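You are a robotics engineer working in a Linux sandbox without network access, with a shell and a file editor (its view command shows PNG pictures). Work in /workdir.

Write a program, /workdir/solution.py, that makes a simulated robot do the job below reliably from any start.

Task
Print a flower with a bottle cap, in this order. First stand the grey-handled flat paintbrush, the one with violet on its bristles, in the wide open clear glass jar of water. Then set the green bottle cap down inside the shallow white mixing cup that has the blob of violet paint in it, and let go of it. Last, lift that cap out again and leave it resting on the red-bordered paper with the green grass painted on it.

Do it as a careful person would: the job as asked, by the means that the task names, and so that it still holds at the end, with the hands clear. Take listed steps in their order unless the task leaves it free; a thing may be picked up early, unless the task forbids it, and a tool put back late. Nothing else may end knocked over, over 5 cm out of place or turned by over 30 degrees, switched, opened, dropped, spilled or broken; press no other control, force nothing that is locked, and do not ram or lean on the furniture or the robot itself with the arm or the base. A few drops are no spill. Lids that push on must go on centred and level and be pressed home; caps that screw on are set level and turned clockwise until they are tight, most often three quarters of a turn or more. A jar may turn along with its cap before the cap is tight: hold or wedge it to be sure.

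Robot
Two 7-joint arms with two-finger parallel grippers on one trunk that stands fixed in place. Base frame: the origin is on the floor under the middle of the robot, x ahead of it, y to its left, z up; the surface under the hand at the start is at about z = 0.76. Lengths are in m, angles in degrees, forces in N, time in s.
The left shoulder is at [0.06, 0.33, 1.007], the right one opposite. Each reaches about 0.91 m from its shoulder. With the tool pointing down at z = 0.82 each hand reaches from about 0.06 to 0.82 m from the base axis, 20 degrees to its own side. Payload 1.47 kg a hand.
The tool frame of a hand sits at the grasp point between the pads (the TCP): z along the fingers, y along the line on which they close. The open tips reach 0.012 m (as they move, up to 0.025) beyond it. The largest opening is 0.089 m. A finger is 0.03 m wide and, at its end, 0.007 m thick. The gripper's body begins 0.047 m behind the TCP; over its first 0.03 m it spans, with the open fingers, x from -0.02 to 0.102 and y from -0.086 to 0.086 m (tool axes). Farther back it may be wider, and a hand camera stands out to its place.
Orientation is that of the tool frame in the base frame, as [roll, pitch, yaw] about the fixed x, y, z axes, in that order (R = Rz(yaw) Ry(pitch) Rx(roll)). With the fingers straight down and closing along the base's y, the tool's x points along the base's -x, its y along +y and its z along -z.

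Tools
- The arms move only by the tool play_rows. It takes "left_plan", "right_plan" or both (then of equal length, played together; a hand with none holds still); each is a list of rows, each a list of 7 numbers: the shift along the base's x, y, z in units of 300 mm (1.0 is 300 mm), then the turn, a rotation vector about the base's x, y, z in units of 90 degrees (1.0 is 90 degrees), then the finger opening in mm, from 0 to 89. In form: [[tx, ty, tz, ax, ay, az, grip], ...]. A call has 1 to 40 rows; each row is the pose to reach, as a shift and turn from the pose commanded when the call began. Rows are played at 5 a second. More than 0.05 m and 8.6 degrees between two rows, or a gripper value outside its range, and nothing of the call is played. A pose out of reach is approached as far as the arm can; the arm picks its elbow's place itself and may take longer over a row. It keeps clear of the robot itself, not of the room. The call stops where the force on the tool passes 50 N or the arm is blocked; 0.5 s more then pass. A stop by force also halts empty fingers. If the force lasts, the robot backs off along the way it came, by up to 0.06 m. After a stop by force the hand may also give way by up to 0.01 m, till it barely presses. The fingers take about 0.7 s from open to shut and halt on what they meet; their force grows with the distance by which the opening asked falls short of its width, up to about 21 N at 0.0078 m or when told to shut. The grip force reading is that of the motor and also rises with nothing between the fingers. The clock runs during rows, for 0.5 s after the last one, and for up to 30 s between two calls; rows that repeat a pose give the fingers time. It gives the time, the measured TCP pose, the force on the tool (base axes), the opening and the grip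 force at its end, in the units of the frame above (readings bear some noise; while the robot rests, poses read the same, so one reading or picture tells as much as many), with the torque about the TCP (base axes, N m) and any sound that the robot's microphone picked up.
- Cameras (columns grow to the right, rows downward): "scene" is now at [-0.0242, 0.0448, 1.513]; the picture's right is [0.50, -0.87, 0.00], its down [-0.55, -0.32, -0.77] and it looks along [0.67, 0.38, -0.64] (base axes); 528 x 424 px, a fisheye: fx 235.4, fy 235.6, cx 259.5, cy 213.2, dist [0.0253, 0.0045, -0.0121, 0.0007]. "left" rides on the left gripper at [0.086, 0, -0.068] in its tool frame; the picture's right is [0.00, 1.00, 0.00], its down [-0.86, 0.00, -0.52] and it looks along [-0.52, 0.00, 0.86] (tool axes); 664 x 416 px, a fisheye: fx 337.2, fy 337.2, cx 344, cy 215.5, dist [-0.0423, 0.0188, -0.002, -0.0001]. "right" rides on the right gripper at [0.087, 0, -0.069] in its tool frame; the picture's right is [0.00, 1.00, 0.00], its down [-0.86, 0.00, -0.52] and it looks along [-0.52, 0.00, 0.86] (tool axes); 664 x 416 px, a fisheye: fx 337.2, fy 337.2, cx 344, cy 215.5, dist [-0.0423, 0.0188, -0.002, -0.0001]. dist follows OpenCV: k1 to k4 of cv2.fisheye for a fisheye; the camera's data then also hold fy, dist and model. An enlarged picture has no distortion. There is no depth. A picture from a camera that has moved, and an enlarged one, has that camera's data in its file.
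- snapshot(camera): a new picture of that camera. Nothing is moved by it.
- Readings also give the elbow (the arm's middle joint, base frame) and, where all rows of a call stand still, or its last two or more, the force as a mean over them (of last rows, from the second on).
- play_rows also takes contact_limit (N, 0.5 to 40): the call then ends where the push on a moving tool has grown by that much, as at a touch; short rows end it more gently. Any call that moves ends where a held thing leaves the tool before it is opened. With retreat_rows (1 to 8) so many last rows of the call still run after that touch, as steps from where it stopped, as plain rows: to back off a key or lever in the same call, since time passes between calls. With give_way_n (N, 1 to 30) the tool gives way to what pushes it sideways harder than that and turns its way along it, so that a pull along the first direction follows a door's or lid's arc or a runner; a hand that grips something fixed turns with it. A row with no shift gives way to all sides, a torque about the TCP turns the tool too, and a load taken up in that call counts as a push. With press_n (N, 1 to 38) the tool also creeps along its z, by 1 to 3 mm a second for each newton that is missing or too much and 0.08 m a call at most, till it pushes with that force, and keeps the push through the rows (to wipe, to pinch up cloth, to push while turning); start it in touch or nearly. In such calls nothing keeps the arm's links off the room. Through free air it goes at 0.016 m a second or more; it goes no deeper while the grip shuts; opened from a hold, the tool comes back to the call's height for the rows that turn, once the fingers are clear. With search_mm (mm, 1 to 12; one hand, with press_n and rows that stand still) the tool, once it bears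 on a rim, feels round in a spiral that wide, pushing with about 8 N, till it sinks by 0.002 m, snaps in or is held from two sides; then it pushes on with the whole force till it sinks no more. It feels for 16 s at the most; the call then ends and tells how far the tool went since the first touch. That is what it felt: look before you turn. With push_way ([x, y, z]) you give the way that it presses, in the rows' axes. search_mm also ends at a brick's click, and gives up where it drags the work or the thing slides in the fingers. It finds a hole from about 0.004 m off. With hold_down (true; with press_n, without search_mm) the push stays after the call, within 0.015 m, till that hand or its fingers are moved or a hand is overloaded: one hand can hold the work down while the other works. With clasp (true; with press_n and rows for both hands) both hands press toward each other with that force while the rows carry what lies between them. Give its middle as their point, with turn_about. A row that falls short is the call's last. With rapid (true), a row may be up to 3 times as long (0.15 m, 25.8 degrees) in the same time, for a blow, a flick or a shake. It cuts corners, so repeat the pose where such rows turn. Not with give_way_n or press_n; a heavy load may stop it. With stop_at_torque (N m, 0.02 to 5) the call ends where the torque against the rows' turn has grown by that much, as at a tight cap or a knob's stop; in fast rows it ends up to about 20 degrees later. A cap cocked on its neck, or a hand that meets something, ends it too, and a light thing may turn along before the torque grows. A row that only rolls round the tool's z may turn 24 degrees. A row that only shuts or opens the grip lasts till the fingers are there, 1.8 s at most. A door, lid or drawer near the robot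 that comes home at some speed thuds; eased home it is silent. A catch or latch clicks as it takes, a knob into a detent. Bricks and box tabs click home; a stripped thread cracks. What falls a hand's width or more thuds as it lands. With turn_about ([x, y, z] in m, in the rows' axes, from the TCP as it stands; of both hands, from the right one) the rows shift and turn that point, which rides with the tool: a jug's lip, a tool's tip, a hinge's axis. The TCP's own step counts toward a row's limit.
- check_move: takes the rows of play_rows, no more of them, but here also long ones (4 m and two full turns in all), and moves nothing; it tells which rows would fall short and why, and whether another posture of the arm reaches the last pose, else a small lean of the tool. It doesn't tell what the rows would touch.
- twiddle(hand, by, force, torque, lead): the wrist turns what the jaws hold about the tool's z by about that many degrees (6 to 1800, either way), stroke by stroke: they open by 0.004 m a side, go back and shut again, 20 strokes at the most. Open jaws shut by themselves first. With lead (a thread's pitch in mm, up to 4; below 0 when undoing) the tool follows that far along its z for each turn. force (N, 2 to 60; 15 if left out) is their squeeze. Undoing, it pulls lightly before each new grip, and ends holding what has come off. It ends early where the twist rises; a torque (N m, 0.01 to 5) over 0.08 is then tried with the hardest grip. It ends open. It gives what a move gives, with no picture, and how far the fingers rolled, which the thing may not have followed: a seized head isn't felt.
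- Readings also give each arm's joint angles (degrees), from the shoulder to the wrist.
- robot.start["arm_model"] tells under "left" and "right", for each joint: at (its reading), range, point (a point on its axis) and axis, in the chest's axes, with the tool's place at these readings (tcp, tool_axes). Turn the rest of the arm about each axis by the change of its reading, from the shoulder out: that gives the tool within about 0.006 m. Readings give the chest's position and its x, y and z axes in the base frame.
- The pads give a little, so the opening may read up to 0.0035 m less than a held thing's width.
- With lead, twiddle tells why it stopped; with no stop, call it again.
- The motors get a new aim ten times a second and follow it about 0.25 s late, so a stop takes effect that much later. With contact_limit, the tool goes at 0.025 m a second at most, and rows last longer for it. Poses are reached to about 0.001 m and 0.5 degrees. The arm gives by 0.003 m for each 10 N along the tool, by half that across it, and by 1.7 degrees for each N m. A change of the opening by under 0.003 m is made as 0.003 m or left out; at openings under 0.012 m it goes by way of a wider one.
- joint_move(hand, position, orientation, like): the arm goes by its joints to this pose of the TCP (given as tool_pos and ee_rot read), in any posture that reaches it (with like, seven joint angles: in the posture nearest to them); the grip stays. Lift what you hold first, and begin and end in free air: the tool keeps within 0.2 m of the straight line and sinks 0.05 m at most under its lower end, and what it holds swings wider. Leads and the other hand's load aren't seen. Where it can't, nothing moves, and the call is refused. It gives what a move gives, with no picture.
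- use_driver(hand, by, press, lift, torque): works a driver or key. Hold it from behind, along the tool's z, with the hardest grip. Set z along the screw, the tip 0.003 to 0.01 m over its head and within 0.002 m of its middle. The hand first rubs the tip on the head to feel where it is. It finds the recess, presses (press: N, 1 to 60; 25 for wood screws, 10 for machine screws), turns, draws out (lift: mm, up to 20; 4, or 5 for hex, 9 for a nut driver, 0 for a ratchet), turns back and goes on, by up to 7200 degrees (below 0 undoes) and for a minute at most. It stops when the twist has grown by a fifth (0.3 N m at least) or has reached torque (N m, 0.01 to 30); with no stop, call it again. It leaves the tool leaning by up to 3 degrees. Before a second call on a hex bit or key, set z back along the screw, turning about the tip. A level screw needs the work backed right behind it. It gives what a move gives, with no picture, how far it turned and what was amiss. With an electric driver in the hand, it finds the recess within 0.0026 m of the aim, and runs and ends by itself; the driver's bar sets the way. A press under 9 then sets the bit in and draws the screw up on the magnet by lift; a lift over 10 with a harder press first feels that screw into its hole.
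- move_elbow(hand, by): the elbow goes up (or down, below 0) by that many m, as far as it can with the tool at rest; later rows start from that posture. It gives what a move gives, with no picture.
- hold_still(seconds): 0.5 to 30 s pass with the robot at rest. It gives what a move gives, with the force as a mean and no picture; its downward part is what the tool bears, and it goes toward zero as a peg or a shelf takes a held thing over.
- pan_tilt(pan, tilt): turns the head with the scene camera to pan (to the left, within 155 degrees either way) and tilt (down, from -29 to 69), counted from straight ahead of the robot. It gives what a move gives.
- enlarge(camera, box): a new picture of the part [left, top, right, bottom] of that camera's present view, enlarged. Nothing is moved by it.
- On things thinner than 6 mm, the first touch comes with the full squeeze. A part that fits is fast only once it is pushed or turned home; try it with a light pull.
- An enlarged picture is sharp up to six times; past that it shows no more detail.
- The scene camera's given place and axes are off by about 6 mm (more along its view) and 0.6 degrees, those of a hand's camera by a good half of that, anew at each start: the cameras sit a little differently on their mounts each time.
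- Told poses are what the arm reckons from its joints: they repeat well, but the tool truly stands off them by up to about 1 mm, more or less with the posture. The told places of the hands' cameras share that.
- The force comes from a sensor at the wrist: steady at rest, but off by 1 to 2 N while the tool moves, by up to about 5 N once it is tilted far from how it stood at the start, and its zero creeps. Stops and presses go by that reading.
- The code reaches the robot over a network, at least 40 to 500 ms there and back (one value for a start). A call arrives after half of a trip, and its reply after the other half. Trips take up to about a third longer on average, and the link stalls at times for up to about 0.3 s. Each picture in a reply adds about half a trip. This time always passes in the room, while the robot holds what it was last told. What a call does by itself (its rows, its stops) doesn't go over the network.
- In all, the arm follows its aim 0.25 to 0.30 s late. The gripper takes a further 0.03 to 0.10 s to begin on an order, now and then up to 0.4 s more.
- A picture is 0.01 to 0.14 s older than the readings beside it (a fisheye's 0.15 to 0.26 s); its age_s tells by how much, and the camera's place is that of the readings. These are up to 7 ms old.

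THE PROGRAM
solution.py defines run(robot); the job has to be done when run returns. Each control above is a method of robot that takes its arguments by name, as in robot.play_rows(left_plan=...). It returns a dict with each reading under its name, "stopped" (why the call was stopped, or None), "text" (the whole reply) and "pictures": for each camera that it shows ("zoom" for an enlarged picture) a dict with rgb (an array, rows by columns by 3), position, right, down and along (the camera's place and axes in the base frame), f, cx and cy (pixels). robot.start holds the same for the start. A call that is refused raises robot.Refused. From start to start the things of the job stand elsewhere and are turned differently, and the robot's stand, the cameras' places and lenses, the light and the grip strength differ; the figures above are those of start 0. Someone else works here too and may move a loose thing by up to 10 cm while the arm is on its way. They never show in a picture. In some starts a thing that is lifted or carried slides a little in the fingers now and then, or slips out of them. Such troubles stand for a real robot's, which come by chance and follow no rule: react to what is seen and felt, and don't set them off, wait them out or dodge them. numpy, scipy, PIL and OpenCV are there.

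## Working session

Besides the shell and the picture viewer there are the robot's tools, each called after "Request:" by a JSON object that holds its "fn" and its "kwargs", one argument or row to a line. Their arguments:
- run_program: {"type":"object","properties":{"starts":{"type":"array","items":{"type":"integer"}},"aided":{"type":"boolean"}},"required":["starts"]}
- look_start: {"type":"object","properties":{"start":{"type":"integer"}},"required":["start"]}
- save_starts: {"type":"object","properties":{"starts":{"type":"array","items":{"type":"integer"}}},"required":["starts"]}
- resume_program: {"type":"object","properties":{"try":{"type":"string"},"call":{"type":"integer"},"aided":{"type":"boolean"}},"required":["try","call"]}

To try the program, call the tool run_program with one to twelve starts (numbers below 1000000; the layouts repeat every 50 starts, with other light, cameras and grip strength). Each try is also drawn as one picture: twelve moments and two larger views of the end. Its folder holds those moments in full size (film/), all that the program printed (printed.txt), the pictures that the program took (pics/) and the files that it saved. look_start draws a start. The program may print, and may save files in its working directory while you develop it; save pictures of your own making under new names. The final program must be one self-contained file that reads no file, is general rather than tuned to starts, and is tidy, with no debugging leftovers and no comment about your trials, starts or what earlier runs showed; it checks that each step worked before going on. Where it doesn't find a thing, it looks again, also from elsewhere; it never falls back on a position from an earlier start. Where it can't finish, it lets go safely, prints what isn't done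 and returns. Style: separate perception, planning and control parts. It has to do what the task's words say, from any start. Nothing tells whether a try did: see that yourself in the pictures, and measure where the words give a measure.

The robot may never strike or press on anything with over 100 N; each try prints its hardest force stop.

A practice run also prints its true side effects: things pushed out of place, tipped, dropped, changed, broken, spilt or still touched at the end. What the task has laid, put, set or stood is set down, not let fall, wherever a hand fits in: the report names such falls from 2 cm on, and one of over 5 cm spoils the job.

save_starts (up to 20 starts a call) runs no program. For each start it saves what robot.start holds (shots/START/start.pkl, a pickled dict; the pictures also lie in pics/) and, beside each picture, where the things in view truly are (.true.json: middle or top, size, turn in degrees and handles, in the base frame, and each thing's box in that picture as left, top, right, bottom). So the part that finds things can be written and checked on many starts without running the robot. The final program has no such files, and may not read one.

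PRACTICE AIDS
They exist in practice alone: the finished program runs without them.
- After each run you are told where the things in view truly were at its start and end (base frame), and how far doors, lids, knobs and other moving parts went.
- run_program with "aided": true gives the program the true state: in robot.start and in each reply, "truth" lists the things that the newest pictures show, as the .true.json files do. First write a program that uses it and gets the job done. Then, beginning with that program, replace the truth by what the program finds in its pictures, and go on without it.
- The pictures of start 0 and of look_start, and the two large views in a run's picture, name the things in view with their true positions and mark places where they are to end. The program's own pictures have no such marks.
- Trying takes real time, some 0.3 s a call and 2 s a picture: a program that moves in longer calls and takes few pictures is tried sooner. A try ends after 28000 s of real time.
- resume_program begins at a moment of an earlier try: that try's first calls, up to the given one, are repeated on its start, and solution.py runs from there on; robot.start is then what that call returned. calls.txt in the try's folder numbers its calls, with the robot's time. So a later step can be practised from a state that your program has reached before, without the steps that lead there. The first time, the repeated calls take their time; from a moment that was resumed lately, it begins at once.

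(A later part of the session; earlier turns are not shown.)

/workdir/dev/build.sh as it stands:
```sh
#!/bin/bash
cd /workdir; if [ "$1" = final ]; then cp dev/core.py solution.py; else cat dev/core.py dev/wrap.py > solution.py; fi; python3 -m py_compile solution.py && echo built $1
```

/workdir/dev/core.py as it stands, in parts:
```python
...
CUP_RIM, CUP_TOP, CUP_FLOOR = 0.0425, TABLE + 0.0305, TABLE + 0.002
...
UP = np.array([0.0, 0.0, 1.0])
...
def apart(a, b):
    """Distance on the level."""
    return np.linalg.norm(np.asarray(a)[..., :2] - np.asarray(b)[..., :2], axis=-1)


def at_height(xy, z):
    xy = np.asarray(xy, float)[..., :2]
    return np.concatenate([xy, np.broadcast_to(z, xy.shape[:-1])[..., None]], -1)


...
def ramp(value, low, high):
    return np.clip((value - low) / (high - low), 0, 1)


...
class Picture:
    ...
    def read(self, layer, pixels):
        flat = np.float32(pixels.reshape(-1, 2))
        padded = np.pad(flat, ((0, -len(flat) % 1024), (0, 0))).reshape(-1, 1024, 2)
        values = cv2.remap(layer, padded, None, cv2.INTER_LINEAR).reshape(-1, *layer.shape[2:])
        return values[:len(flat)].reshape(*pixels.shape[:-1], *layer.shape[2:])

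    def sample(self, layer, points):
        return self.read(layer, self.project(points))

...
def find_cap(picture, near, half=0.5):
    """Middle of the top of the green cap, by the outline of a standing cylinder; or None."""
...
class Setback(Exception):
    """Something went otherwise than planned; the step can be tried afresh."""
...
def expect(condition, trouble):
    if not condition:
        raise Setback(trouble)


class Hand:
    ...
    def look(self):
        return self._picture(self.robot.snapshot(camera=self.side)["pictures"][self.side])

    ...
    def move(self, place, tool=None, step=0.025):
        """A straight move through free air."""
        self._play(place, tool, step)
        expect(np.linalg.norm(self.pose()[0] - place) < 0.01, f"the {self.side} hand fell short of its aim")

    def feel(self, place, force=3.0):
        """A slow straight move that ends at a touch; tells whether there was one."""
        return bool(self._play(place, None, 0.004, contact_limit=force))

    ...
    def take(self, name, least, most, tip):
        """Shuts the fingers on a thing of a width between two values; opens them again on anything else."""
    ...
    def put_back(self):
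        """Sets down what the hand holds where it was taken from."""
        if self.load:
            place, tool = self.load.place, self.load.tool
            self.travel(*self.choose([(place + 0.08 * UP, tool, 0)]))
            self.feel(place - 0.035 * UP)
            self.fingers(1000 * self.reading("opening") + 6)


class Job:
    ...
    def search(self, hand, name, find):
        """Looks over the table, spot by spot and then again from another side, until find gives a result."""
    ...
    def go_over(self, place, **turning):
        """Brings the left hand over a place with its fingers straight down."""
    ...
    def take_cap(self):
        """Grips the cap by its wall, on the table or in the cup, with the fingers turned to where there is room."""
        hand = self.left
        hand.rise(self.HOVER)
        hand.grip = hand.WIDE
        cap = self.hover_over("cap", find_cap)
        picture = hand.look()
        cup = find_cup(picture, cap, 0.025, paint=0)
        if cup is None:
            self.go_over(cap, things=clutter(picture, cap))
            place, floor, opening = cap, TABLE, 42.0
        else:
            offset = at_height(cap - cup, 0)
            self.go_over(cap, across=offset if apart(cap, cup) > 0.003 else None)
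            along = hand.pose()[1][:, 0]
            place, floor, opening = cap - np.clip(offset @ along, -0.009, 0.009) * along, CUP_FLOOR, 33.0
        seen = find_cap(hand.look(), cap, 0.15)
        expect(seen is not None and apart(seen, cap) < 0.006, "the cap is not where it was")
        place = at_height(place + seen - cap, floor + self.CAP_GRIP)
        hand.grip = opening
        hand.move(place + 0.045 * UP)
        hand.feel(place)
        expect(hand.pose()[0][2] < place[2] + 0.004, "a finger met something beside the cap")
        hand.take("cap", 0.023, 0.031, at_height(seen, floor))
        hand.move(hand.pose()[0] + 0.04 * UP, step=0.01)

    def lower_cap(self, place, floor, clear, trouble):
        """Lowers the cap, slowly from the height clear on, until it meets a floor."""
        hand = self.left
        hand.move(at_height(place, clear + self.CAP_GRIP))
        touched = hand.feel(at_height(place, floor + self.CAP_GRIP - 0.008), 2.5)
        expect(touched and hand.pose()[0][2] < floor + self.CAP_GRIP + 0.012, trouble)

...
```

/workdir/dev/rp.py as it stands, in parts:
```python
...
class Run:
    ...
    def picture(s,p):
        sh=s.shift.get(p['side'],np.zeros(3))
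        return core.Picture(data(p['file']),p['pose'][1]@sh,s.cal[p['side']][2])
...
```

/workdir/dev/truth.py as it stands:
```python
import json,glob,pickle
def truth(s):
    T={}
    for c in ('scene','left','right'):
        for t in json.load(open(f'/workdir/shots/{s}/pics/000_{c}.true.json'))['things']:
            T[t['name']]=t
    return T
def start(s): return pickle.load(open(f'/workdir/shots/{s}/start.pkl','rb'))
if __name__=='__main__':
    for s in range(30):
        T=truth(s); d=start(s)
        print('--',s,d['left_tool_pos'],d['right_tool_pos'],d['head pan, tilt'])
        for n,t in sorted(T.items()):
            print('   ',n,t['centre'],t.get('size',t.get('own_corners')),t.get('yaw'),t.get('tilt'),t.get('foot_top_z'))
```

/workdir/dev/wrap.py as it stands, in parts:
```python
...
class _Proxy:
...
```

```bash
cd /workdir/dev; cut -c1-200 ../runs/016_start103/log.txt | awk '/^36 /,/^92 /'
```

```text
36 69.4 joint l [0.502, 0.1295, 1.0892] [168, -37, 15] q [16, -23, 11, 134, -17, 34, 50] F [-0.3, 0.7, -0.1] o 0.0888  
37 enlarge left
      > find_cup [0.5832, 0.0118, 0.7905] 0.2s
38 71.0 joint l [0.5019, 0.1297, 1.0893] [168, -37, 15] q [18, -23, 9, 134, -19, 34, 51] F [-0.6, 0.5, -0.1] o 0.0888  
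39 snapshot left
      > find_cap [0.7333, 0.3541, 0.773] 0.0s
40 joint_move REFUSED it found no way there; nothing moved
41 75.6 play_ l [0.7558, 0.3117, 0.9868] [179, -3, 9] q [3, 56, -5, 29, 5, 92, 10] F [0.2, 0.3, 0.2] o 0.0888  
42 77.7 play_ l [0.7725, 0.3243, 0.8692] [-180, 0, 10] q [2, 64, -5, 34, 4, 82, 9] F [-0.3, 0.5, -0.3] o 0.0888  
43 snapshot left
      > find_cap [0.7318, 0.3528, 0.773] 0.0s
44 snapshot left
      > find_cup None 0.0s
45 79.5 play_ l [0.7727, 0.3224, 0.8703] [180, 0, 10] q [2, 66, -5, 29, 5, 84, 9] F [0.1, 0.5, -0.4] o 0.0888  
46 snapshot left
      > find_cap [0.7316, 0.3525, 0.773] 0.0s
47 81.2 play_ l [0.7713, 0.3234, 0.8335] [180, 0, 10] q [2, 64, -5, 40, 5, 76, 8] F [0.0, 0.6, -0.1] o 0.0421  
48 84.6 play_ l [0.772, 0.3224, 0.7884] [180, 0, 10] q [2, 66, -5, 44, 5, 71, 8] F [0.0, 0.4, -0.1] o 0.0421  
49 86.3 play_ l [0.772, 0.3224, 0.7885] [180, 0, 10] q [2, 66, -5, 44, 5, 71, 8] F [-0.1, 0.4, -0.1] o 0.0  
50 88.1 play_ l [0.772, 0.3224, 0.7885] [180, 0, 10] q [2, 66, -5, 44, 5, 71, 8] F [-0.1, 0.6, -0.2] o 0.0416  
   !! the fingers did not close on the cap
   ## true cap
51 90.0 play_ l [0.7698, 0.323, 0.8931] [180, 0, 10] q [1, 69, -4, 21, 4, 90, 9] F [-0.1, 0.7, -0.5] o 0.0416  
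52 91.8 play_ l [0.7697, 0.3227, 0.8932] [180, 0, 10] q [1, 69, -4, 21, 4, 90, 9] F [0.0, 0.4, -0.4] o 0.0888  
53 93.0 play_ l [0.7687, 0.3224, 0.9026] [180, 0, 10] q [1, 67, -4, 23, 4, 90, 9] F [-0.3, 0.3, 0.2] o 0.0888  
54 96.0 joint l [0.6058, 0.3246, 1.087] [-180, -40, -1] q [1, -13, 0, 128, 0, 24, 0] F [0.3, 0.6, -0.1] o 0.0888  
55 snapshot left
      > find_cap [0.7329, 0.3533, 0.773] 0.0s
56 98.9 joint l [0.7328, 0.3529, 0.9802] [-180, 0, 2] q [-2, 47, -1, 46, 0, 87, 0] F [0.0, 0.2, 0.2] o 0.0888  
57 100.9 play_ l [0.733, 0.3535, 0.8697] [180, 0, 2] q [-2, 47, -1, 64, 1, 69, 0] F [0.3, 0.7, -0.1] o 0.0888  
58 snapshot left
      > find_cap [0.7317, 0.3521, 0.773] 0.0s
59 snapshot left
      > find_cup None 0.0s
60 103.4 play_ l [0.7314, 0.3521, 0.8692] [-180, 0, 32] q [2, 47, -6, 65, 5, 69, 28] F [0.0, 0.4, 0.5] o 0.0888  
61 snapshot left
      > find_cap [0.7321, 0.3527, 0.773] 0.0s
62 105.0 play_ l [0.7319, 0.353, 0.8344] [-180, 0, 32] q [2, 49, -6, 66, 5, 65, 28] F [0.1, 0.1, 0.1] o 0.0424  
63 108.4 play_ l [0.7325, 0.3522, 0.7883] [-180, 0, 32] q [2, 53, -6, 68, 5, 60, 27] F [-0.1, 0.3, 0.3] o 0.0424  
64 110.2 play_ l [0.7325, 0.3523, 0.7885] [-180, 0, 32] q [2, 53, -6, 68, 5, 60, 27] F [0.0, 0.2, 0.2] o 0.0281  
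      * bottle cap [0.732, 0.351, 0.767] -117.0 0
65 112.1 play_ l [0.7328, 0.3524, 0.8288] [-180, 0, 32] q [2, 50, -6, 66, 5, 64, 28] F [-0.3, 0.5, -0.3] o 0.0281  
      * bottle cap [0.732, 0.351, 0.807] -117.0 0
66 113.7 play_ l [0.7326, 0.3525, 0.87] [-180, 0, 32] q [2, 47, -6, 64, 5, 70, 28] F [-0.1, 0.4, 0.0] o 0.0281  
      * bottle cap [0.732, 0.351, 0.848] -117.0 0
67 117.7 play_ l [0.5828, 0.0118, 0.8696] [180, 0, 9] q [29, 33, 3, 88, -2, 59, 41] F [0.2, 0.7, 0.0] o 0.0281  
      * bottle cap [0.582, 0.011, 0.85] -142.0 0
68 snapshot left
      > find_cup [0.5829, 0.0116, 0.7905] 0.1s
69 119.4 play_ l [0.5832, 0.0117, 0.8316] [180, 0, 9] q [29, 36, 3, 90, -2, 54, 42] F [0.0, 0.6, 0.2] o 0.0281  
      * bottle cap [0.583, 0.011, 0.812] -142.0 1
70 122.8 play_ l [0.5832, 0.0114, 0.788] [180, 0, 9] q [29, 39, 3, 92, -3, 49, 42] F [0.2, 0.2, 1.0] o 0.0281 stopped in row 13 (left hand): the force on the tool changed by as much as was asked; the 
      * bottle cap [0.583, 0.011, 0.769] -142.0 0
71 snapshot left
      > find_cup [0.5835, 0.0115, 0.7905] 0.0s
72 124.7 play_ l [0.583, 0.0115, 0.7879] [180, 0, 9] q [29, 39, 3, 92, -3, 49, 42] F [0.0, 0.7, 0.0] o 0.0327  
      * bottle cap [0.583, 0.008, 0.769] -142.0 0
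      * mixing cup [0.583, 0.011, 0.775] -90.0 0
73 127.0 play_ l [0.5832, 0.0113, 0.87] [180, 0, 9] q [29, 33, 3, 88, -2, 59, 41] F [-0.2, 0.6, 0.0] o 0.0327  
      * bottle cap [0.583, 0.009, 0.769] -142.0 0
74 snapshot left
      > find_cap [0.5829, 0.008, 0.773] 0.0s
      > find_cup [0.5838, 0.0098, 0.7905] 0.1s
75 128.6 play_ l [0.5832, 0.0113, 0.8697] [180, 0, 9] q [29, 33, 3, 88, -2, 59, 41] F [-0.2, 0.8, 0.1] o 0.0888  
76 snapshot left
      > find_cap [0.5829, 0.0079, 0.773] 0.0s
77 snapshot left
      > find_cup [0.5837, 0.0097, 0.7905] 0.0s
78 130.5 play_ l [0.5825, 0.008, 0.8698] [180, 0, 9] q [29, 33, 3, 88, -2, 59, 42] F [-0.3, 0.7, -0.3] o 0.0888  
79 snapshot left
      > find_cap [0.5828, 0.0081, 0.773] 0.0s
80 132.2 play_ l [0.5842, 0.0082, 0.8358] [-180, 0, 9] q [29, 36, 3, 88, -2, 56, 42] F [-0.4, 0.6, 0.1] o 0.0327  
81 135.3 play_ l [0.584, 0.0078, 0.7997] [-180, 0, 9] q [29, 39, 3, 90, -2, 51, 42] F [0.2, 0.3, 0.7] o 0.0327 stopped in row 12 (left hand): the force on the tool changed by as much as was asked; the
      * bottle cap [0.583, 0.008, 0.769] -143.0 1
      * mixing cup [0.583, 0.011, 0.776] -91.0 2
   !! a finger met something beside the cap
82 137.1 play_ l [0.5833, 0.0086, 0.8702] [180, 0, 9] q [29, 33, 4, 88, -2, 59, 41] F [-0.2, 0.7, 0.2] o 0.0327  
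      * bottle cap [0.583, 0.009, 0.769] -144.0 0
      * mixing cup [0.583, 0.011, 0.775] -91.0 0
83 138.3 play_ l [0.5834, 0.0081, 0.8697] [180, 0, 8] q [29, 33, 4, 87, -2, 60, 41] F [-0.4, 0.7, 0.0] o 0.0888  
84 snapshot left
      > find_cap [0.5828, 0.0078, 0.773] 0.0s
85 snapshot left
      > find_cup [0.5834, 0.0099, 0.7905] 0.0s
86 140.1 play_ l [0.5823, 0.0079, 0.8698] [180, 0, 8] q [29, 33, 4, 88, -2, 60, 41] F [-0.4, 0.5, -0.6] o 0.0888  
87 snapshot left
      > find_cap [0.5829, 0.0078, 0.773] 0.0s
88 141.8 play_ l [0.5841, 0.0071, 0.8354] [-180, 0, 8] q [29, 36, 3, 88, -3, 56, 41] F [0.3, 0.7, 0.1] o 0.0327  
89 144.9 play_ l [0.5845, 0.0075, 0.8001] [-180, 0, 8] q [29, 39, 3, 90, -3, 52, 42] F [0.0, 0.5, 0.6] o 0.0327 stopped in row 12 (left hand): the force on the tool changed by as much as was asked; th
      * bottle cap [0.583, 0.008, 0.769] -143.0 1
      * mixing cup [0.583, 0.011, 0.776] -91.0 1
   !! a finger met something beside the cap
90 146.7 play_ l [0.5844, 0.0081, 0.8702] [-180, 0, 8] q [29, 34, 3, 87, -2, 60, 41] F [0.0, 0.5, -0.2] o 0.0327  
      * mixing cup [0.583, 0.011, 0.775] -91.0 0
91 148.4 play_ l [0.5831, 0.008, 0.8698] [180, 0, 9] q [29, 33, 4, 88, -2, 59, 41] F [-0.1, 0.6, 0.1] o 0.0888  
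92 snapshot left
```

```bash
cd /workdir/dev; sed -n 1,3p ../runs/016_start103/calls.txt | cut -c1-200; grep -n "" ../runs/016_start103/calls.txt | sed -n 40,44p | cut -c1-200; python3 - <<'E'
from truth import *
t=truth(3)
print(t['mixing cup']); print(t['bottle cap'])
E
cat > cupst.py <<'E'
import sys,glob,re,ast,numpy as np
for d in sorted(sum([glob.glob(f'/workdir/runs/{a}*') for a in sys.argv[1:]],[])):
    L=open(d+'/log.txt').read().split('\n')
    idx=[i for i,l in enumerate(L) if re.search(r' l \[\S+ \S+ 0\.7[89]\d*\]',l) or re.search(r' l \[\S+ \S+ 0\.80\d*\]',l)]
    out=[]
    cups=[np.array(ast.literal_eval(re.search(r'(\[.*\])',l).group(1))) for l in L if '> find_cup [' in l]
    if not cups: continue
    c=cups[1] if len(cups)>1 else cups[0]
    for i in idx:
        m=re.search(r' l (\[.*?\]) (\[.*?\]).* F (\[.*?\]) o (\S+) ?(stopped)?',L[i]); p=np.array(ast.literal_eval(m.group(1)))
        if np.linalg.norm(p[:2]-c[:2])<0.02: out.append('%s y%d %s%s'%(((p-[c[0],c[1],0.76])*1000).round(1).tolist(),ast.literal_eval(m.group(2))[2],m.group(4)[3:],'!' if m.group(5) else ''))
    print(d.split('/')[-1],out[1:4], ((cups[-1]-c)*1000).round(1)[:2])
E
python3 cupst.py 012 013 015 016
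```

```text
1 2.4 s joint_move
2 4.5 s joint_move
3 4.7 s enlarge
40:40 75.6 s play_rows
41:41 77.7 s play_rows
42:42 77.9 s snapshot
43:43 78.2 s snapshot
44:44 79.5 s play_rows
{'name': 'mixing cup', 'centre': [0.583, 0.013, 0.775], 'size': [0.085, 0.085, 0.03], 'yaw': -90.0, 'tilt': 0, 'foot_top_z': [0.76, 0.791], 'box': [415, 213, 466, 257]}
{'name': 'bottle cap', 'centre': [0.731, 0.353, 0.766], 'size': [0.028, 0.028, 0.013], 'yaw': -117.0, 'tilt': 0, 'foot_top_z': [0.76, 0.773], 'box': [556, 274, 570, 289]}
012_start58 ['[0.3, -0.2, 31.0] y-31 333', '[1.0, 1.9, 29.6] y-31 326', '[1.0, 1.9, 29.7] y-31 281'] [0.2 0.5]
012_start60 ['[-0.2, -0.7, 29.6] y-35 324', '[-2.5, -1.1, 30.9] y-35 327', '[-2.6, -1.2, 31.1] y-35 275'] [-1.8 -1.2]
012_start61 ['[-0.4, 0.3, 30.5] y-29 332', '[-2.5, -2.0, 30.0] y-29 328', '[-2.5, -2.0, 30.1] y-29 28'] [-1.7 -1.3]
012_start62 ['[0.1, 0.0, 31.1] y-36 315', '[0.2, -0.7, 30.9] y-37 331', '[0.2, -0.7, 30.9] y-37 281'] [-0.2 -0.5]
012_start63 ['[0.0, -0.2, 31.0] y-33 327', '[1.5, 1.3, 30.7] y-33 327', '[1.4, 1.3, 30.8] y-33 276'] [ 0.5 -0.1]
012_start65 ['[-0.4, 0.3, 29.2] y-35 326', '[-1.1, -0.4, 30.5] y-35 337', '[-1.1, -0.4, 30.6] y-35 278'] [-0.8 -0.5]
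012_start67 ['[-0.5, 0.3, 30.1] y-39 329', '[1.1, 0.8, 30.1] y-38 329', '[1.0, 0.9, 30.0] y-38 276'] [ 0.6 -0.1]
012_start68 ['[0.5, 0.1, 31.4] y-35 331', '[1.3, 0.7, 30.7] y-35 331', '[1.4, 0.6, 30.8] y-35 281'] [0.7 0. ]
012_start69 ['[0.4, 0.1, 27.7] y5 325', '[-0.1, -1.3, 30.4] y15 333', '[-0.1, -1.2, 30.4] y15 28'] [ 0.1 -0.6]
012_start70 ['[0.3, 0.1, 30.9] y-69 323', '[1.2, -0.2, 30.2] y-68 328', '[1.1, -0.1, 30.1] y-68 275'] [0.2 0.3]
012_start71 ['[-0.2, -0.2, 28.3] y-34 325', '[-0.4, -0.3, 30.3] y-34 325', '[-0.4, -0.2, 30.3] y-34 277'] [-0.2 -0.3]
012_start74 ['[0.3, 0.0, 30.2] y-34 329', '[1.1, -0.7, 30.0] y-34 335', '[1.1, -0.7, 30.1] y-34 276'] [ 0.3 -1. ]
013_start51 ['[-0.1, -0.5, 30.8] y-34 328', '[0.3, -0.6, 30.7] y-34 328', '[0.3, -0.6, 30.8] y-34 277'] [ 0.3 -0.2]
013_start52 ['[0.0, 0.7, 30.5] y-55 329', '[1.0, 0.1, 30.6] y-55 326', '[1.1, 0.1, 30.7] y-55 281'] [ 0.3 -0.2]
013_start53 ['[-0.1, -0.1, 29.6] y8 329', '[-0.9, 0.2, 29.7] y8 331', '[-0.9, 0.2, 29.8] y8 276'] [-0.9  0.3]
013_start54 ['[-0.1, -0.4, 30.8] y-39 328', '[1.3, 0.6, 30.8] y-39 337', '[1.2, 0.5, 31.0] y-39 275'] [ 0.6 -0.4]
013_start55 ['[1.0, -0.5, 30.0] y-41 328', '[2.0, -0.5, 30.6] y-81 328', '[2.0, -0.6, 30.8] y-81 276'] [ 1.4 -0.3]
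013_start56 ['[-0.2, -0.2, 30.7] y-34 327', '[-0.2, 1.3, 31.1] y-34 327', '[0.3, 1.3, 31.7] y-34 281'] [ 0.5 -0.2]
013_start57 ['[0.0, -0.1, 30.4] y-31 331', '[0.1, -0.8, 30.2] y-31 328', '[0.2, -0.8, 30.4] y-31 281'] [-0.2 -0.6]
013_start59 ['[-0.1, -0.2, 29.6] y-33 328', '[-0.6, 0.5, 30.5] y-33 328', '[-0.7, 0.5, 30.6] y-33 281'] [-0.5  0.3]
013_start64 ['[0.3, 0.5, 31.3] y-48 333', '[-0.2, 0.7, 30.4] y-48 327', '[-0.2, 0.7, 30.4] y-48 281'] [-0.2 -0.1]
013_start66 ['[0.1, 0.1, 31.3] y-39 329', '[-1.0, 1.3, 30.9] y-39 325', '[-1.0, 1.3, 30.9] y-39 276'] [-0.9  0.7]
013_start73 ['[0.3, -0.1, 31.2] y-42 328', '[0.6, -0.2, 30.3] y-41 331', '[0.6, -0.2, 30.4] y-41 281'] [-0.6 -0.7]
013_start79 ['[0.0, 0.2, 30.9] y-28 328', '[1.0, 0.4, 30.2] y-39 336', '[0.9, 0.4, 30.3] y-39 279'] [-0.2 -0.5]
015_start100 ['[0.2, 0.1, 30.6] y-31 324', '[1.4, 1.2, 30.4] y-31 335', '[1.4, 1.2, 30.5] y-31 275'] [-0.2 -0.1]
015_start101 ['[0.0, -0.8, 29.2] y-34 328', '[-1.1, -2.6, 30.2] y-34 323', '[-1.0, -2.6, 30.3] y-34 275'] [-0.6 -2. ]
015_start107 ['[0.4, -0.1, 31.7] y-32 331', '[1.1, 0.7, 30.7] y-31 328', '[1.1, 0.7, 30.9] y-31 279'] [ 0.2 -0.2]
015_start108 ['[0.2, 0.3, 30.7] y-32 332', '[0.8, -0.4, 30.5] y-32 323', '[0.8, -0.4, 30.5] y-32 279'] [ 0.6 -0.7]
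015_start110 ['[-0.1, -0.1, 30.1] y-35 329', '[0.2, -0.9, 30.5] y-35 325', '[0.2, -0.9, 30.7] y-35 276'] [ 0.3 -0.1]
015_start112 ['[0.1, -0.5, 30.5] y-36 332', '[-1.7, -3.2, 30.7] y-36 328', '[-1.8, -3.2, 30.8] y-36 28'] [-1.4 -1.6]
015_start113 ['[0.0, -0.2, 30.9] y-33 328', '[-1.6, -0.8, 31.0] y-33 328', '[-1.6, -0.9, 31.2] y-33 275'] [-0.7 -0.4]
016_start102 ['[-0.3, -0.3, 30.7] y-55 326', '[1.7, 0.1, 30.4] y-65 323', '[1.6, 0.1, 30.3] y-65 275'] [-0.2  0.7]
016_start103 ['[0.1, -0.1, 27.9] y9 327', '[1.1, -3.8, 39.7] y9 327!', '[1.6, -4.1, 40.1] y8 327!'] [ 0.4 -1. ]
016_start104 ['[0.0, -0.9, 30.9] y-39 327', '[0.3, 0.1, 30.6] y-39 324', '[0.3, 0.1, 30.6] y-39 275'] [ 0.  -0.1]
016_start105 ['[0.4, -0.5, 30.2] y-42 328', '[-1.7, -1.1, 29.9] y-42 332', '[-1.7, -1.1, 30.0] y-42 28'] [-0.8 -0.5]
016_start106 ['[-0.5, 0.1, 30.4] y-34 324', '[-0.6, 0.2, 31.2] y-34 329', '[-0.5, 0.2, 31.4] y-34 276'] [-0.6  0.2]
016_start109 ['[-0.1, -0.4, 30.7] y-33 326', '[-0.5, -0.5, 30.9] y-33 333', '[-0.6, -0.5, 30.7] y-33 275'] [-0.5 -0.1]
016_start111 ['[0.0, 4.3, 30.1] y-88 275', '[1.5, 0.6, 30.0] y-39 275!', '[2.6, 0.3, 29.8] y-39 333'] [3.2 0. ]
016_start114 ['[0.7, 0.1, 30.3] y-58 326', '[0.5, 0.1, 30.7] y-58 326', '[0.5, 0.1, 30.8] y-58 275'] [-0.2 -0.3]
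016_start115 ['[0.3, -0.1, 31.0] y-35 331', '[0.0, -1.5, 30.8] y-36 331', '[0.1, -1.4, 30.9] y-36 281'] [-0.2 -1. ]
```

```bash
cd /workdir/dev; cp core.py core_v3.py; cat core.py wrap.py > ../solution.py; cat >> ../solution.py <<'E'

def run(robot):
    P=_Proxy(robot); r=P.snapshot(camera='left')
    def pose(r): return np.array(r['left_tool_pos']), Rot.from_euler('xyz',r['left_ee_rot'],degrees=True).as_matrix()
    r=P.joint_move(hand='left',position=[0.583,0.013,0.95],orientation=[180,0,9],like=[29,33,3,88,-2,59,41])
    def go(r,to,grip,step=0.02,**k):
        d=np.array(to)-pose(r)[0]; n=int(np.clip(np.ceil(np.linalg.norm(d)/step),1,39))
        return P.play_rows(left_plan=[[*map(float,d*i/n/0.3),0,0,0,grip] for i in [*range(1,n+1),n]],**k)
    def cup(r): return [t for t in r['truth'] if t['name']=='mixing cup'][0]
    for o,dy in [(33,0),(36,0),(39,0),(42,0),(46,0),(50,0),(55,0),(33,-0.002),(33,-0.0035),(33,0.005),(33,-0.007)]:
        r=go(r,pose(r)[0]*[1,1,0]+[0,0,0.83],o); c=np.array(cup(P.snapshot(camera='left'))['centre'])
        r=go(r,[c[0],c[1]+dy,0.825],o)
        r=go(r,[c[0],c[1]+dy,0.7885],o,0.002,contact_limit=2.5)
        t=cup(r); print(o,dy,r['left_opening'],((pose(r)[0]-[c[0],c[1],0.76])*1000).round(1),bool(r['stopped']),r['left_contact_force'],((t['centre']-c)*1000).round(),t['tilt'])
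    go(r,pose(r)[0]*[1,1,0]+[0,0,0.87],33)
E
grep -n "^3[2-6] " ../runs/016_start103/calls.txt ../runs/016_start103/log.txt | cut -c1-200
```

```text
../runs/016_start103/calls.txt:32:32 61.9 s enlarge
../runs/016_start103/calls.txt:33:33 64.1 s joint_move
../runs/016_start103/calls.txt:34:34 64.3 s enlarge
../runs/016_start103/calls.txt:35:35 67.2 s joint_move
../runs/016_start103/calls.txt:36:36 69.4 s joint_move
../runs/016_start103/log.txt:61:32 enlarge right
../runs/016_start103/log.txt:64:33 64.1 joint r [0.6814, -0.2353, 0.9876] [154, -48, 105] q [-16, 24, 11, 96, 56, 62, -128] F [-0.6, 0.4, 0.9] o 0.0248  
../runs/016_start103/log.txt:65:34 enlarge right
../runs/016_start103/log.txt:68:35 67.2 joint r [0.3597, -0.4201, 1.0801] [180, 0, 60] q [-5, -33, -8, 128, -4, 84, -72] F [0.0, 0.1, 0.3] o 0.0248  
../runs/016_start103/log.txt:69:36 69.4 joint l [0.502, 0.1295, 1.0892] [168, -37, 15] q [16, -23, 11, 134, -17, 34, 50] F [-0.3, 0.7, -0.1] o 0.0888  
```

Request:
{"fn": "resume_program", "kwargs": {
  "try": "016_start103",
  "call": 36,
  "aided": true
}}

```text
start 103: the program ran to its end; ended at 156 s after 47 calls; force stops 0; side effects: none; picture: runs/017_start103/film.png
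truly, at the start (base frame, m): wide flat paintbrush middle [0.563, -0.021, 0.794], turned 66.0 degrees; water jar middle [0.737, -0.085, 0.804], turned 136.0 degrees; bottle cap middle [0.731, 0.353, 0.766], turned -117.0 degrees; mixing cup middle [0.583, 0.013, 0.775], turned -90.0 degrees; grass painting middle [0.611, 0.099, 0.76], its own corners [[0.537, 0.203, 0.76], [0.54, -0.008, 0.76], [0.688, -0.005, 0.76], [0.687, 0.205, 0.76]], 100% lying open; spare mixing cup middle [0.61, -0.205, 0.775], turned -50.0 degrees; violet paint jar middle [0.605, 0.083, 0.779], turned -98.0 degrees
truly, at the end (base frame, m): wide flat paintbrush middle [0.755, -0.092, 0.845], turned 165.0 degrees; water jar middle [0.737, -0.085, 0.804], turned 136.0 degrees; mixing cup middle [0.583, 0.005, 0.775], turned -91.0 degrees; grass painting middle [0.611, 0.099, 0.76], its own corners [[0.537, 0.203, 0.76], [0.54, -0.008, 0.76], [0.688, -0.005, 0.76], [0.687, 0.205, 0.76]], 100% lying open; violet paint jar middle [0.605, 0.083, 0.779], turned -98.0 degrees; spare mixing cup middle [0.61, -0.205, 0.775], turned -50.0 degrees; paint tray middle [0.84, 0.13, 0.769], turned -90.0 degrees; round paintbrush middle [0.622, -0.3, 0.771], turned 0.0 degrees; brush rest middle [0.675, -0.32, 0.77], turned -90.0 degrees; fine liner brush middle [0.62, -0.34, 0.77], turned 0.0 degrees; spare paint drawer middle [0.453, -0.28, 0.656], slid to 0.0 (shut 0.0, open 0.32); sponge middle [0.58, -0.46, 0.776]; thick round paintbrush middle [0.912, -0.241, 0.843], turned 87.0 degrees; brush pot middle [0.92, -0.26, 0.809], turned -90.0 degrees; narrow flat paintbrush middle [0.929, -0.277, 0.838], turned -91.0 degrees
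truly, parts that move: pen drawer slides from 0 (shut) to 320 (open) mm: 0 at the start, 0 to 0 on the way, 0 at the end; spare paint drawer slides from 0 (shut) to 320 (open) mm: 0 at the start, 0 to 0 on the way, 0 at the end
33 0 0.0327 [ 0.   0.4 29.5] False [-0.4, 0.7, -0.1] [0. 0. 0.] 0
36 0 0.0351 [-0.2 -0.3 28.1] False [-0.4, 0.6, 0.3] [  0.  -1. -39.] 0
39 0 0.0389 [ 0.3 -0.1 28.5] False [-0.3, 0.7, 0.9] [  0.  -1. -41.] 0
42 0 0.0416 [ 0.  -0.2 28.3] False [-0.2, 0.4, 0.7] [  0.  -1. -42.] 1
46 0 0.0456 [ 0.  -0.2 28.1] False [-0.2, 0.4, 0.8] [  0.  -1. -41.] 1
50 0 0.0497 [ 0.4 -0.4 29.1] True [-0.4, 0.5, 0.4] [  0.  -1. -41.] 0
55 0 0.0548 [ 0.1 -0.2 28.2] False [0.2, 0.9, 0.3] [  0.  -1. -41.] 1
33 -0.002 0.0332 [-0.3 -1.8 28.4] False [-0.2, 0.6, -0.1] [ 0. -2.  0.] 0
33 -0.0035 0.0332 [ 1.  -4.4 39.7] True [0.1, 0.6, 1.1] [0. 0. 0.] 1
33 0.005 0.0332 [ 0.1  4.1 39.6] True [0.3, 1.1, 1.1] [-1. -1.  1.] 2
33 -0.007 0.0332 [ 0.  -7.  47.2] True [-0.3, 0.5, 1.0] [ 0.  0. -1.] 1
```

```bash
cd /workdir/dev; python3 - <<'E'
s=open('core.py').read()
old=s[s.index("        else:\n            offset = at_height(cap - cup, 0)"):s.index("    def lower_cap(")]
new='''        else:
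            self.go_over(cap, across=cup - cap)
            tool = hand.pose()[1]
            x, y, _ = (cup - cap) @ tool
            place, floor, opening = cap + tool @ [np.clip(x, -0.009, 0.009), y / 2, 0], CUP_FLOOR, 33.0
        seen = find_cap(hand.look(), cap, 0.15)
        expect(seen is not None and apart(seen, cap) < 0.006, "the cap is not where it was")
        hand.grip = opening
        self.reach_round_cap(at_height(place + seen - cap, floor + self.CAP_GRIP))
        hand.take("cap", 0.023, 0.031, at_height(seen, floor))
        hand.move(hand.pose()[0] + 0.04 * UP, step=0.01)

    def reach_round_cap(self, place):
        """Feels down to a place; where a finger lands on something, tries again a little to either side."""
        hand = self.left
        for aside in (0, 0.002, -0.002):
            aim = place + aside * hand.pose()[1][:, 1]
            hand.move(aim + 0.045 * UP)
            hand.feel(aim)
            if hand.pose()[0][2] < aim[2] + 0.004:
                return
        raise Setback("a finger met something beside the cap")

'''
s=s.replace(old,new)
open('core.py','w').write(s)
E
cut -c1-170 ../runs/016_start116/log.txt | awk '/^4[0-9] /,/^75 /' | head -70
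```

```text
40 71.0 joint l [0.3598, 0.4204, 1.0798] [180, 0, 30] q [-12, -32, -3, 128, -2, 84, 15] F [0.3, 0.0, -0.3] o 0.0888  
41 73.8 joint r [0.6476, -0.4735, 1.0961] [160, -29, 59] q [-21, 6, 1, 100, 29, 52, -88] F [-0.1, 0.1, 0.5] o 0.0067  
      * wide flat paintbrush [0.695, -0.429, 1.073] 45.0 23
42 enlarge right
      > find_jar [0.7935, -0.4475, 0.8475] 0.4s
43 76.4 joint r [0.6638, -0.5257, 1.1083] [166, -38, 28] q [-21, 6, -2, 102, 30, 39, -63] F [-0.4, 0.0, 0.2] o 0.0067  
      * wide flat paintbrush [0.728, -0.506, 1.094] 18.0 12
44 enlarge right
      * wide flat paintbrush [0.728, -0.506, 1.095] 18.0 12
      > find_jar [0.792, -0.4476, 0.8475] 0.1s
45 79.1 joint r [0.3596, -0.4195, 1.0805] [180, 0, 30] q [-8, -33, -6, 128, -3, 84, -43] F [0.1, 0.2, 0.0] o 0.0067  
      * wide flat paintbrush [0.397, -0.398, 1.027] 30.0 45
46 82.6 joint l [0.6759, -0.1432, 1.0978] [126, -12, 27] q [28, 30, 10, 80, 31, 20, 32] F [0.0, 0.8, -0.2] o 0.0888  
      * wide flat paintbrush [0.397, -0.398, 1.026] 30.0 45
47 enlarge left
      > find_jar [0.7955, -0.4476, 0.8475] 0.0s
48 86.2 joint r [0.7915, -0.4464, 1.0889] [-180, 44, 141] q [-2, 28, -3, 76, -34, 44, -126] F [-0.2, 0.6, 0.5] o 0.0067  
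      * wide flat paintbrush [0.796, -0.45, 1.02] 139.0 89
49 enlarge left
      * wide flat paintbrush [0.796, -0.451, 1.02] 129.0 89
      > find_jar [0.7914, -0.4475, 0.8475] 0.0s
   !! the bristles are not seen
50 89.9 joint r [0.5345, -0.1833, 0.98] [180, -44, 65] q [-5, -7, 10, 132, 58, 46, -100] F [-0.4, 0.5, 0.0] o 0.0067  
      * wide flat paintbrush [0.563, -0.121, 0.971] 65.0 1
51 91.7 play_ r [0.5348, -0.184, 0.8824] [-180, -44, 65] q [-4, 4, 11, 136, 71, 37, -116] F [-0.4, 0.5, -0.1] o 0.0067  
      * wide flat paintbrush [0.563, -0.122, 0.873] 65.0 1
52 97.7 play_ r [0.5346, -0.1842, 0.7885] [-180, -44, 65] q [-8, 19, 16, 133, 85, 31, -135] F [-0.4, 0.3, 0.6] o 0.0067 stopped in row 26 (right hand): the force on the t
      * wide flat paintbrush [0.563, -0.123, 0.794] 65.0 18
      * mixing cup [0.583, -0.087, 0.776] -91.0 2
53 99.4 play_ r [0.5347, -0.1842, 0.7887] [-180, -44, 65] q [-8, 19, 16, 133, 85, 31, -135] F [-0.2, 0.5, 0.7] o 0.0129  
      * wide flat paintbrush [0.549, -0.147, 0.786] 65.0 16
      * mixing cup [0.583, -0.087, 0.775] -90.0 0
54 102.5 joint l [0.3598, 0.4201, 1.0802] [180, 0, 30] q [-12, -32, -3, 128, -2, 84, 15] F [0.1, 0.2, -0.1] o 0.0888  
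55 105.5 play_ r [0.5347, -0.1839, 0.9792] [-180, -44, 65] q [-9, -7, 13, 132, 59, 47, -100] F [-0.3, 0.5, 0.0] o 0.0129  
56 107.5 play_ r [0.5347, -0.1835, 0.98] [-180, -44, 65] q [-9, -7, 13, 132, 59, 47, -99] F [-0.3, 0.4, 0.0] o 0.0888  
57 109.8 joint r [0.6307, -0.4514, 1.089] [168, -37, 27] q [-21, -4, 6, 116, 25, 34, -55] F [-0.2, 0.3, 0.8] o 0.0888  
58 enlarge right
      > find_jar [0.7924, -0.4472, 0.8475] 0.4s
59 112.0 joint r [0.6669, -0.4559, 1.0203] [166, -38, 28] q [-20, 6, 7, 117, 33, 22, -63] F [-0.4, -0.2, 0.5] o 0.0888  
60 enlarge right
      > find_jar [0.7923, -0.4466, 0.8475] 0.2s
61 115.0 joint r [0.662, -0.4624, 1.016] [143, -16, 83] q [-17, 7, 2, 114, 40, 29, -123] F [-0.1, -0.2, 0.3] o 0.0888  
62 enlarge right
      > find_jar [0.7943, -0.4474, 0.8475] 0.2s
      > handle_in_jar False 0.2s
63 117.6 joint r [0.6509, -0.5312, 0.9837] [-180, -55, 31] q [-33, 16, 2, 108, 70, 50, -108] F [-0.2, 0.2, 0.3] o 0.0888  
64 enlarge right
      > find_jar [0.7929, -0.4467, 0.8475] 0.1s
      > handle_in_jar False 0.4s
65 121.4 joint r [0.6969, -0.3988, 1.0325] [150, -1, 72] q [-3, 12, -2, 103, -10, 37, -70] F [-0.3, 0.4, 0.3] o 0.0888  
66 enlarge right
      > find_jar [0.7943, -0.4481, 0.8475] 0.1s
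      > handle_in_jar False 0.6s
67 124.9 joint r [0.4262, -0.2123, 1.0894] [167, -37, 58] q [23, -46, -10, 149, 12, 41, -46] F [-0.2, 0.0, 0.2] o 0.0888  
68 enlarge right
      > sight_brush [[0.5074, -0.229, 0.78], [0.5903, -0.0783, 0.78]] 0.2s
69 127.4 joint r [0.4958, -0.2202, 0.9944] [-180, -34, 20] q [16, -24, -3, 150, 6, 21, -12] F [-0.2, 0.3, 0.3] o 0.0888  
70 enlarge right
71 129.9 play_ r [0.3899, -0.1625, 0.9948] [180, -34, 20] q [18, -45, 12, 163, 7, 28, 4] F [-0.2, 0.2, 0.3] o 0.0888  
72 enlarge right
      > sight_brush [[0.5108, -0.2293, 0.78], [0.5853, -0.0693, 0.78]] 0.3s
      > sight_brush [[0.5049, -0.2268, 0.78], [0.5947, -0.0755, 0.78]] 0.4s
      > triangulate_brush [[0.5097, -0.231, 0.7621], [0.4105, 0.8723, 0.2656]] 0.6s
73 134.5 joint r [0.5149, -0.22, 0.9802] [-180, -55, 65] q [-12, -10, 7, 139, 72, 56, -116] F [-0.4, 0.7, -0.2] o 0.0888  
74 136.4 play_ r [0.5145, -0.2196, 0.8828] [180, -55, 65] q [-11, 3, 7, 141, 82, 50, -134] F [-0.3, 1.0, 0.2] o 0.0297  
75 snapshot right
```

```bash
cd /workdir/dev; sed -i 's|self.feel(place - 0.035 \* UP)|self.feel(place - 0.003 * UP)|' core.py; awk 'length>120{print FILENAME":"NR": "length": "$0}' core.py; python3 - <<'E'
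import ast,re
src=open('/workdir/dev/core.py').read(); t=ast.parse(src)
names=set()
for n in ast.walk(t):
    if isinstance(n,(ast.FunctionDef,ast.ClassDef)): names.add(n.name)
    if isinstance(n,ast.Name) and isinstance(n.ctx,ast.Store): names.add(n.id)
    if isinstance(n,ast.Attribute) and isinstance(n.ctx,ast.Store): names.add(n.attr)
print([n for n in names if len(re.findall(r'\b'+n+r'\b',src))<2])
for f in ast.walk(t):
    if isinstance(f,ast.FunctionDef):
        st={n.id for n in ast.walk(f) if isinstance(n,ast.Name) and isinstance(n.ctx,ast.Store)}|{a.arg for a in f.args.args}
        ld={n.id for n in ast.walk(f) if isinstance(n,ast.Name) and isinstance(n.ctx,ast.Load)}
        if st-ld-{'_','self'}: print(f.name,st-ld-{'_','self'})
E
```

```text
core.py:285: 122:         return ramp(picture.sample(light, rim - 0.0008 * ways) - picture.sample(light, rim + 0.0008 * ways), 0, 1).mean(1)
core.py:492: 122:         strain += np.exp(-q[:, 5].clip(-20, None) / 12) + np.exp((42 - q[:, 3]) / 6) + np.exp((np.abs(q[:, 6]) - 155) / 8)
[]
```

```bash
cd /workdir/dev; python3 - <<'E'
s=open('core.py').read()
s=s.replace('''        return ramp(picture.sample(light, rim - 0.0008 * ways) - picture.sample(light, rim + 0.0008 * ways), 0, 1).mean(1)
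''','''        inside, outside = (picture.sample(light, rim + gap * ways) for gap in (-0.0008, 0.0008))
        return ramp(inside - outside, 0, 1).mean(1)
''')
s=s.replace('''        strain += np.exp(-q[:, 5].clip(-20, None) / 12) + np.exp((42 - q[:, 3]) / 6) + np.exp((np.abs(q[:, 6]) - 155) / 8)
''','''        elbow, wrist, roll = q[:, 3], q[:, 5].clip(-20, None), np.abs(q[:, 6])
        strain += np.exp((42 - elbow) / 6) + np.exp(-wrist / 12) + np.exp((roll - 155) / 8)
''')
open('core.py','w').write(s)
E
./build.sh
```

```text
built
```

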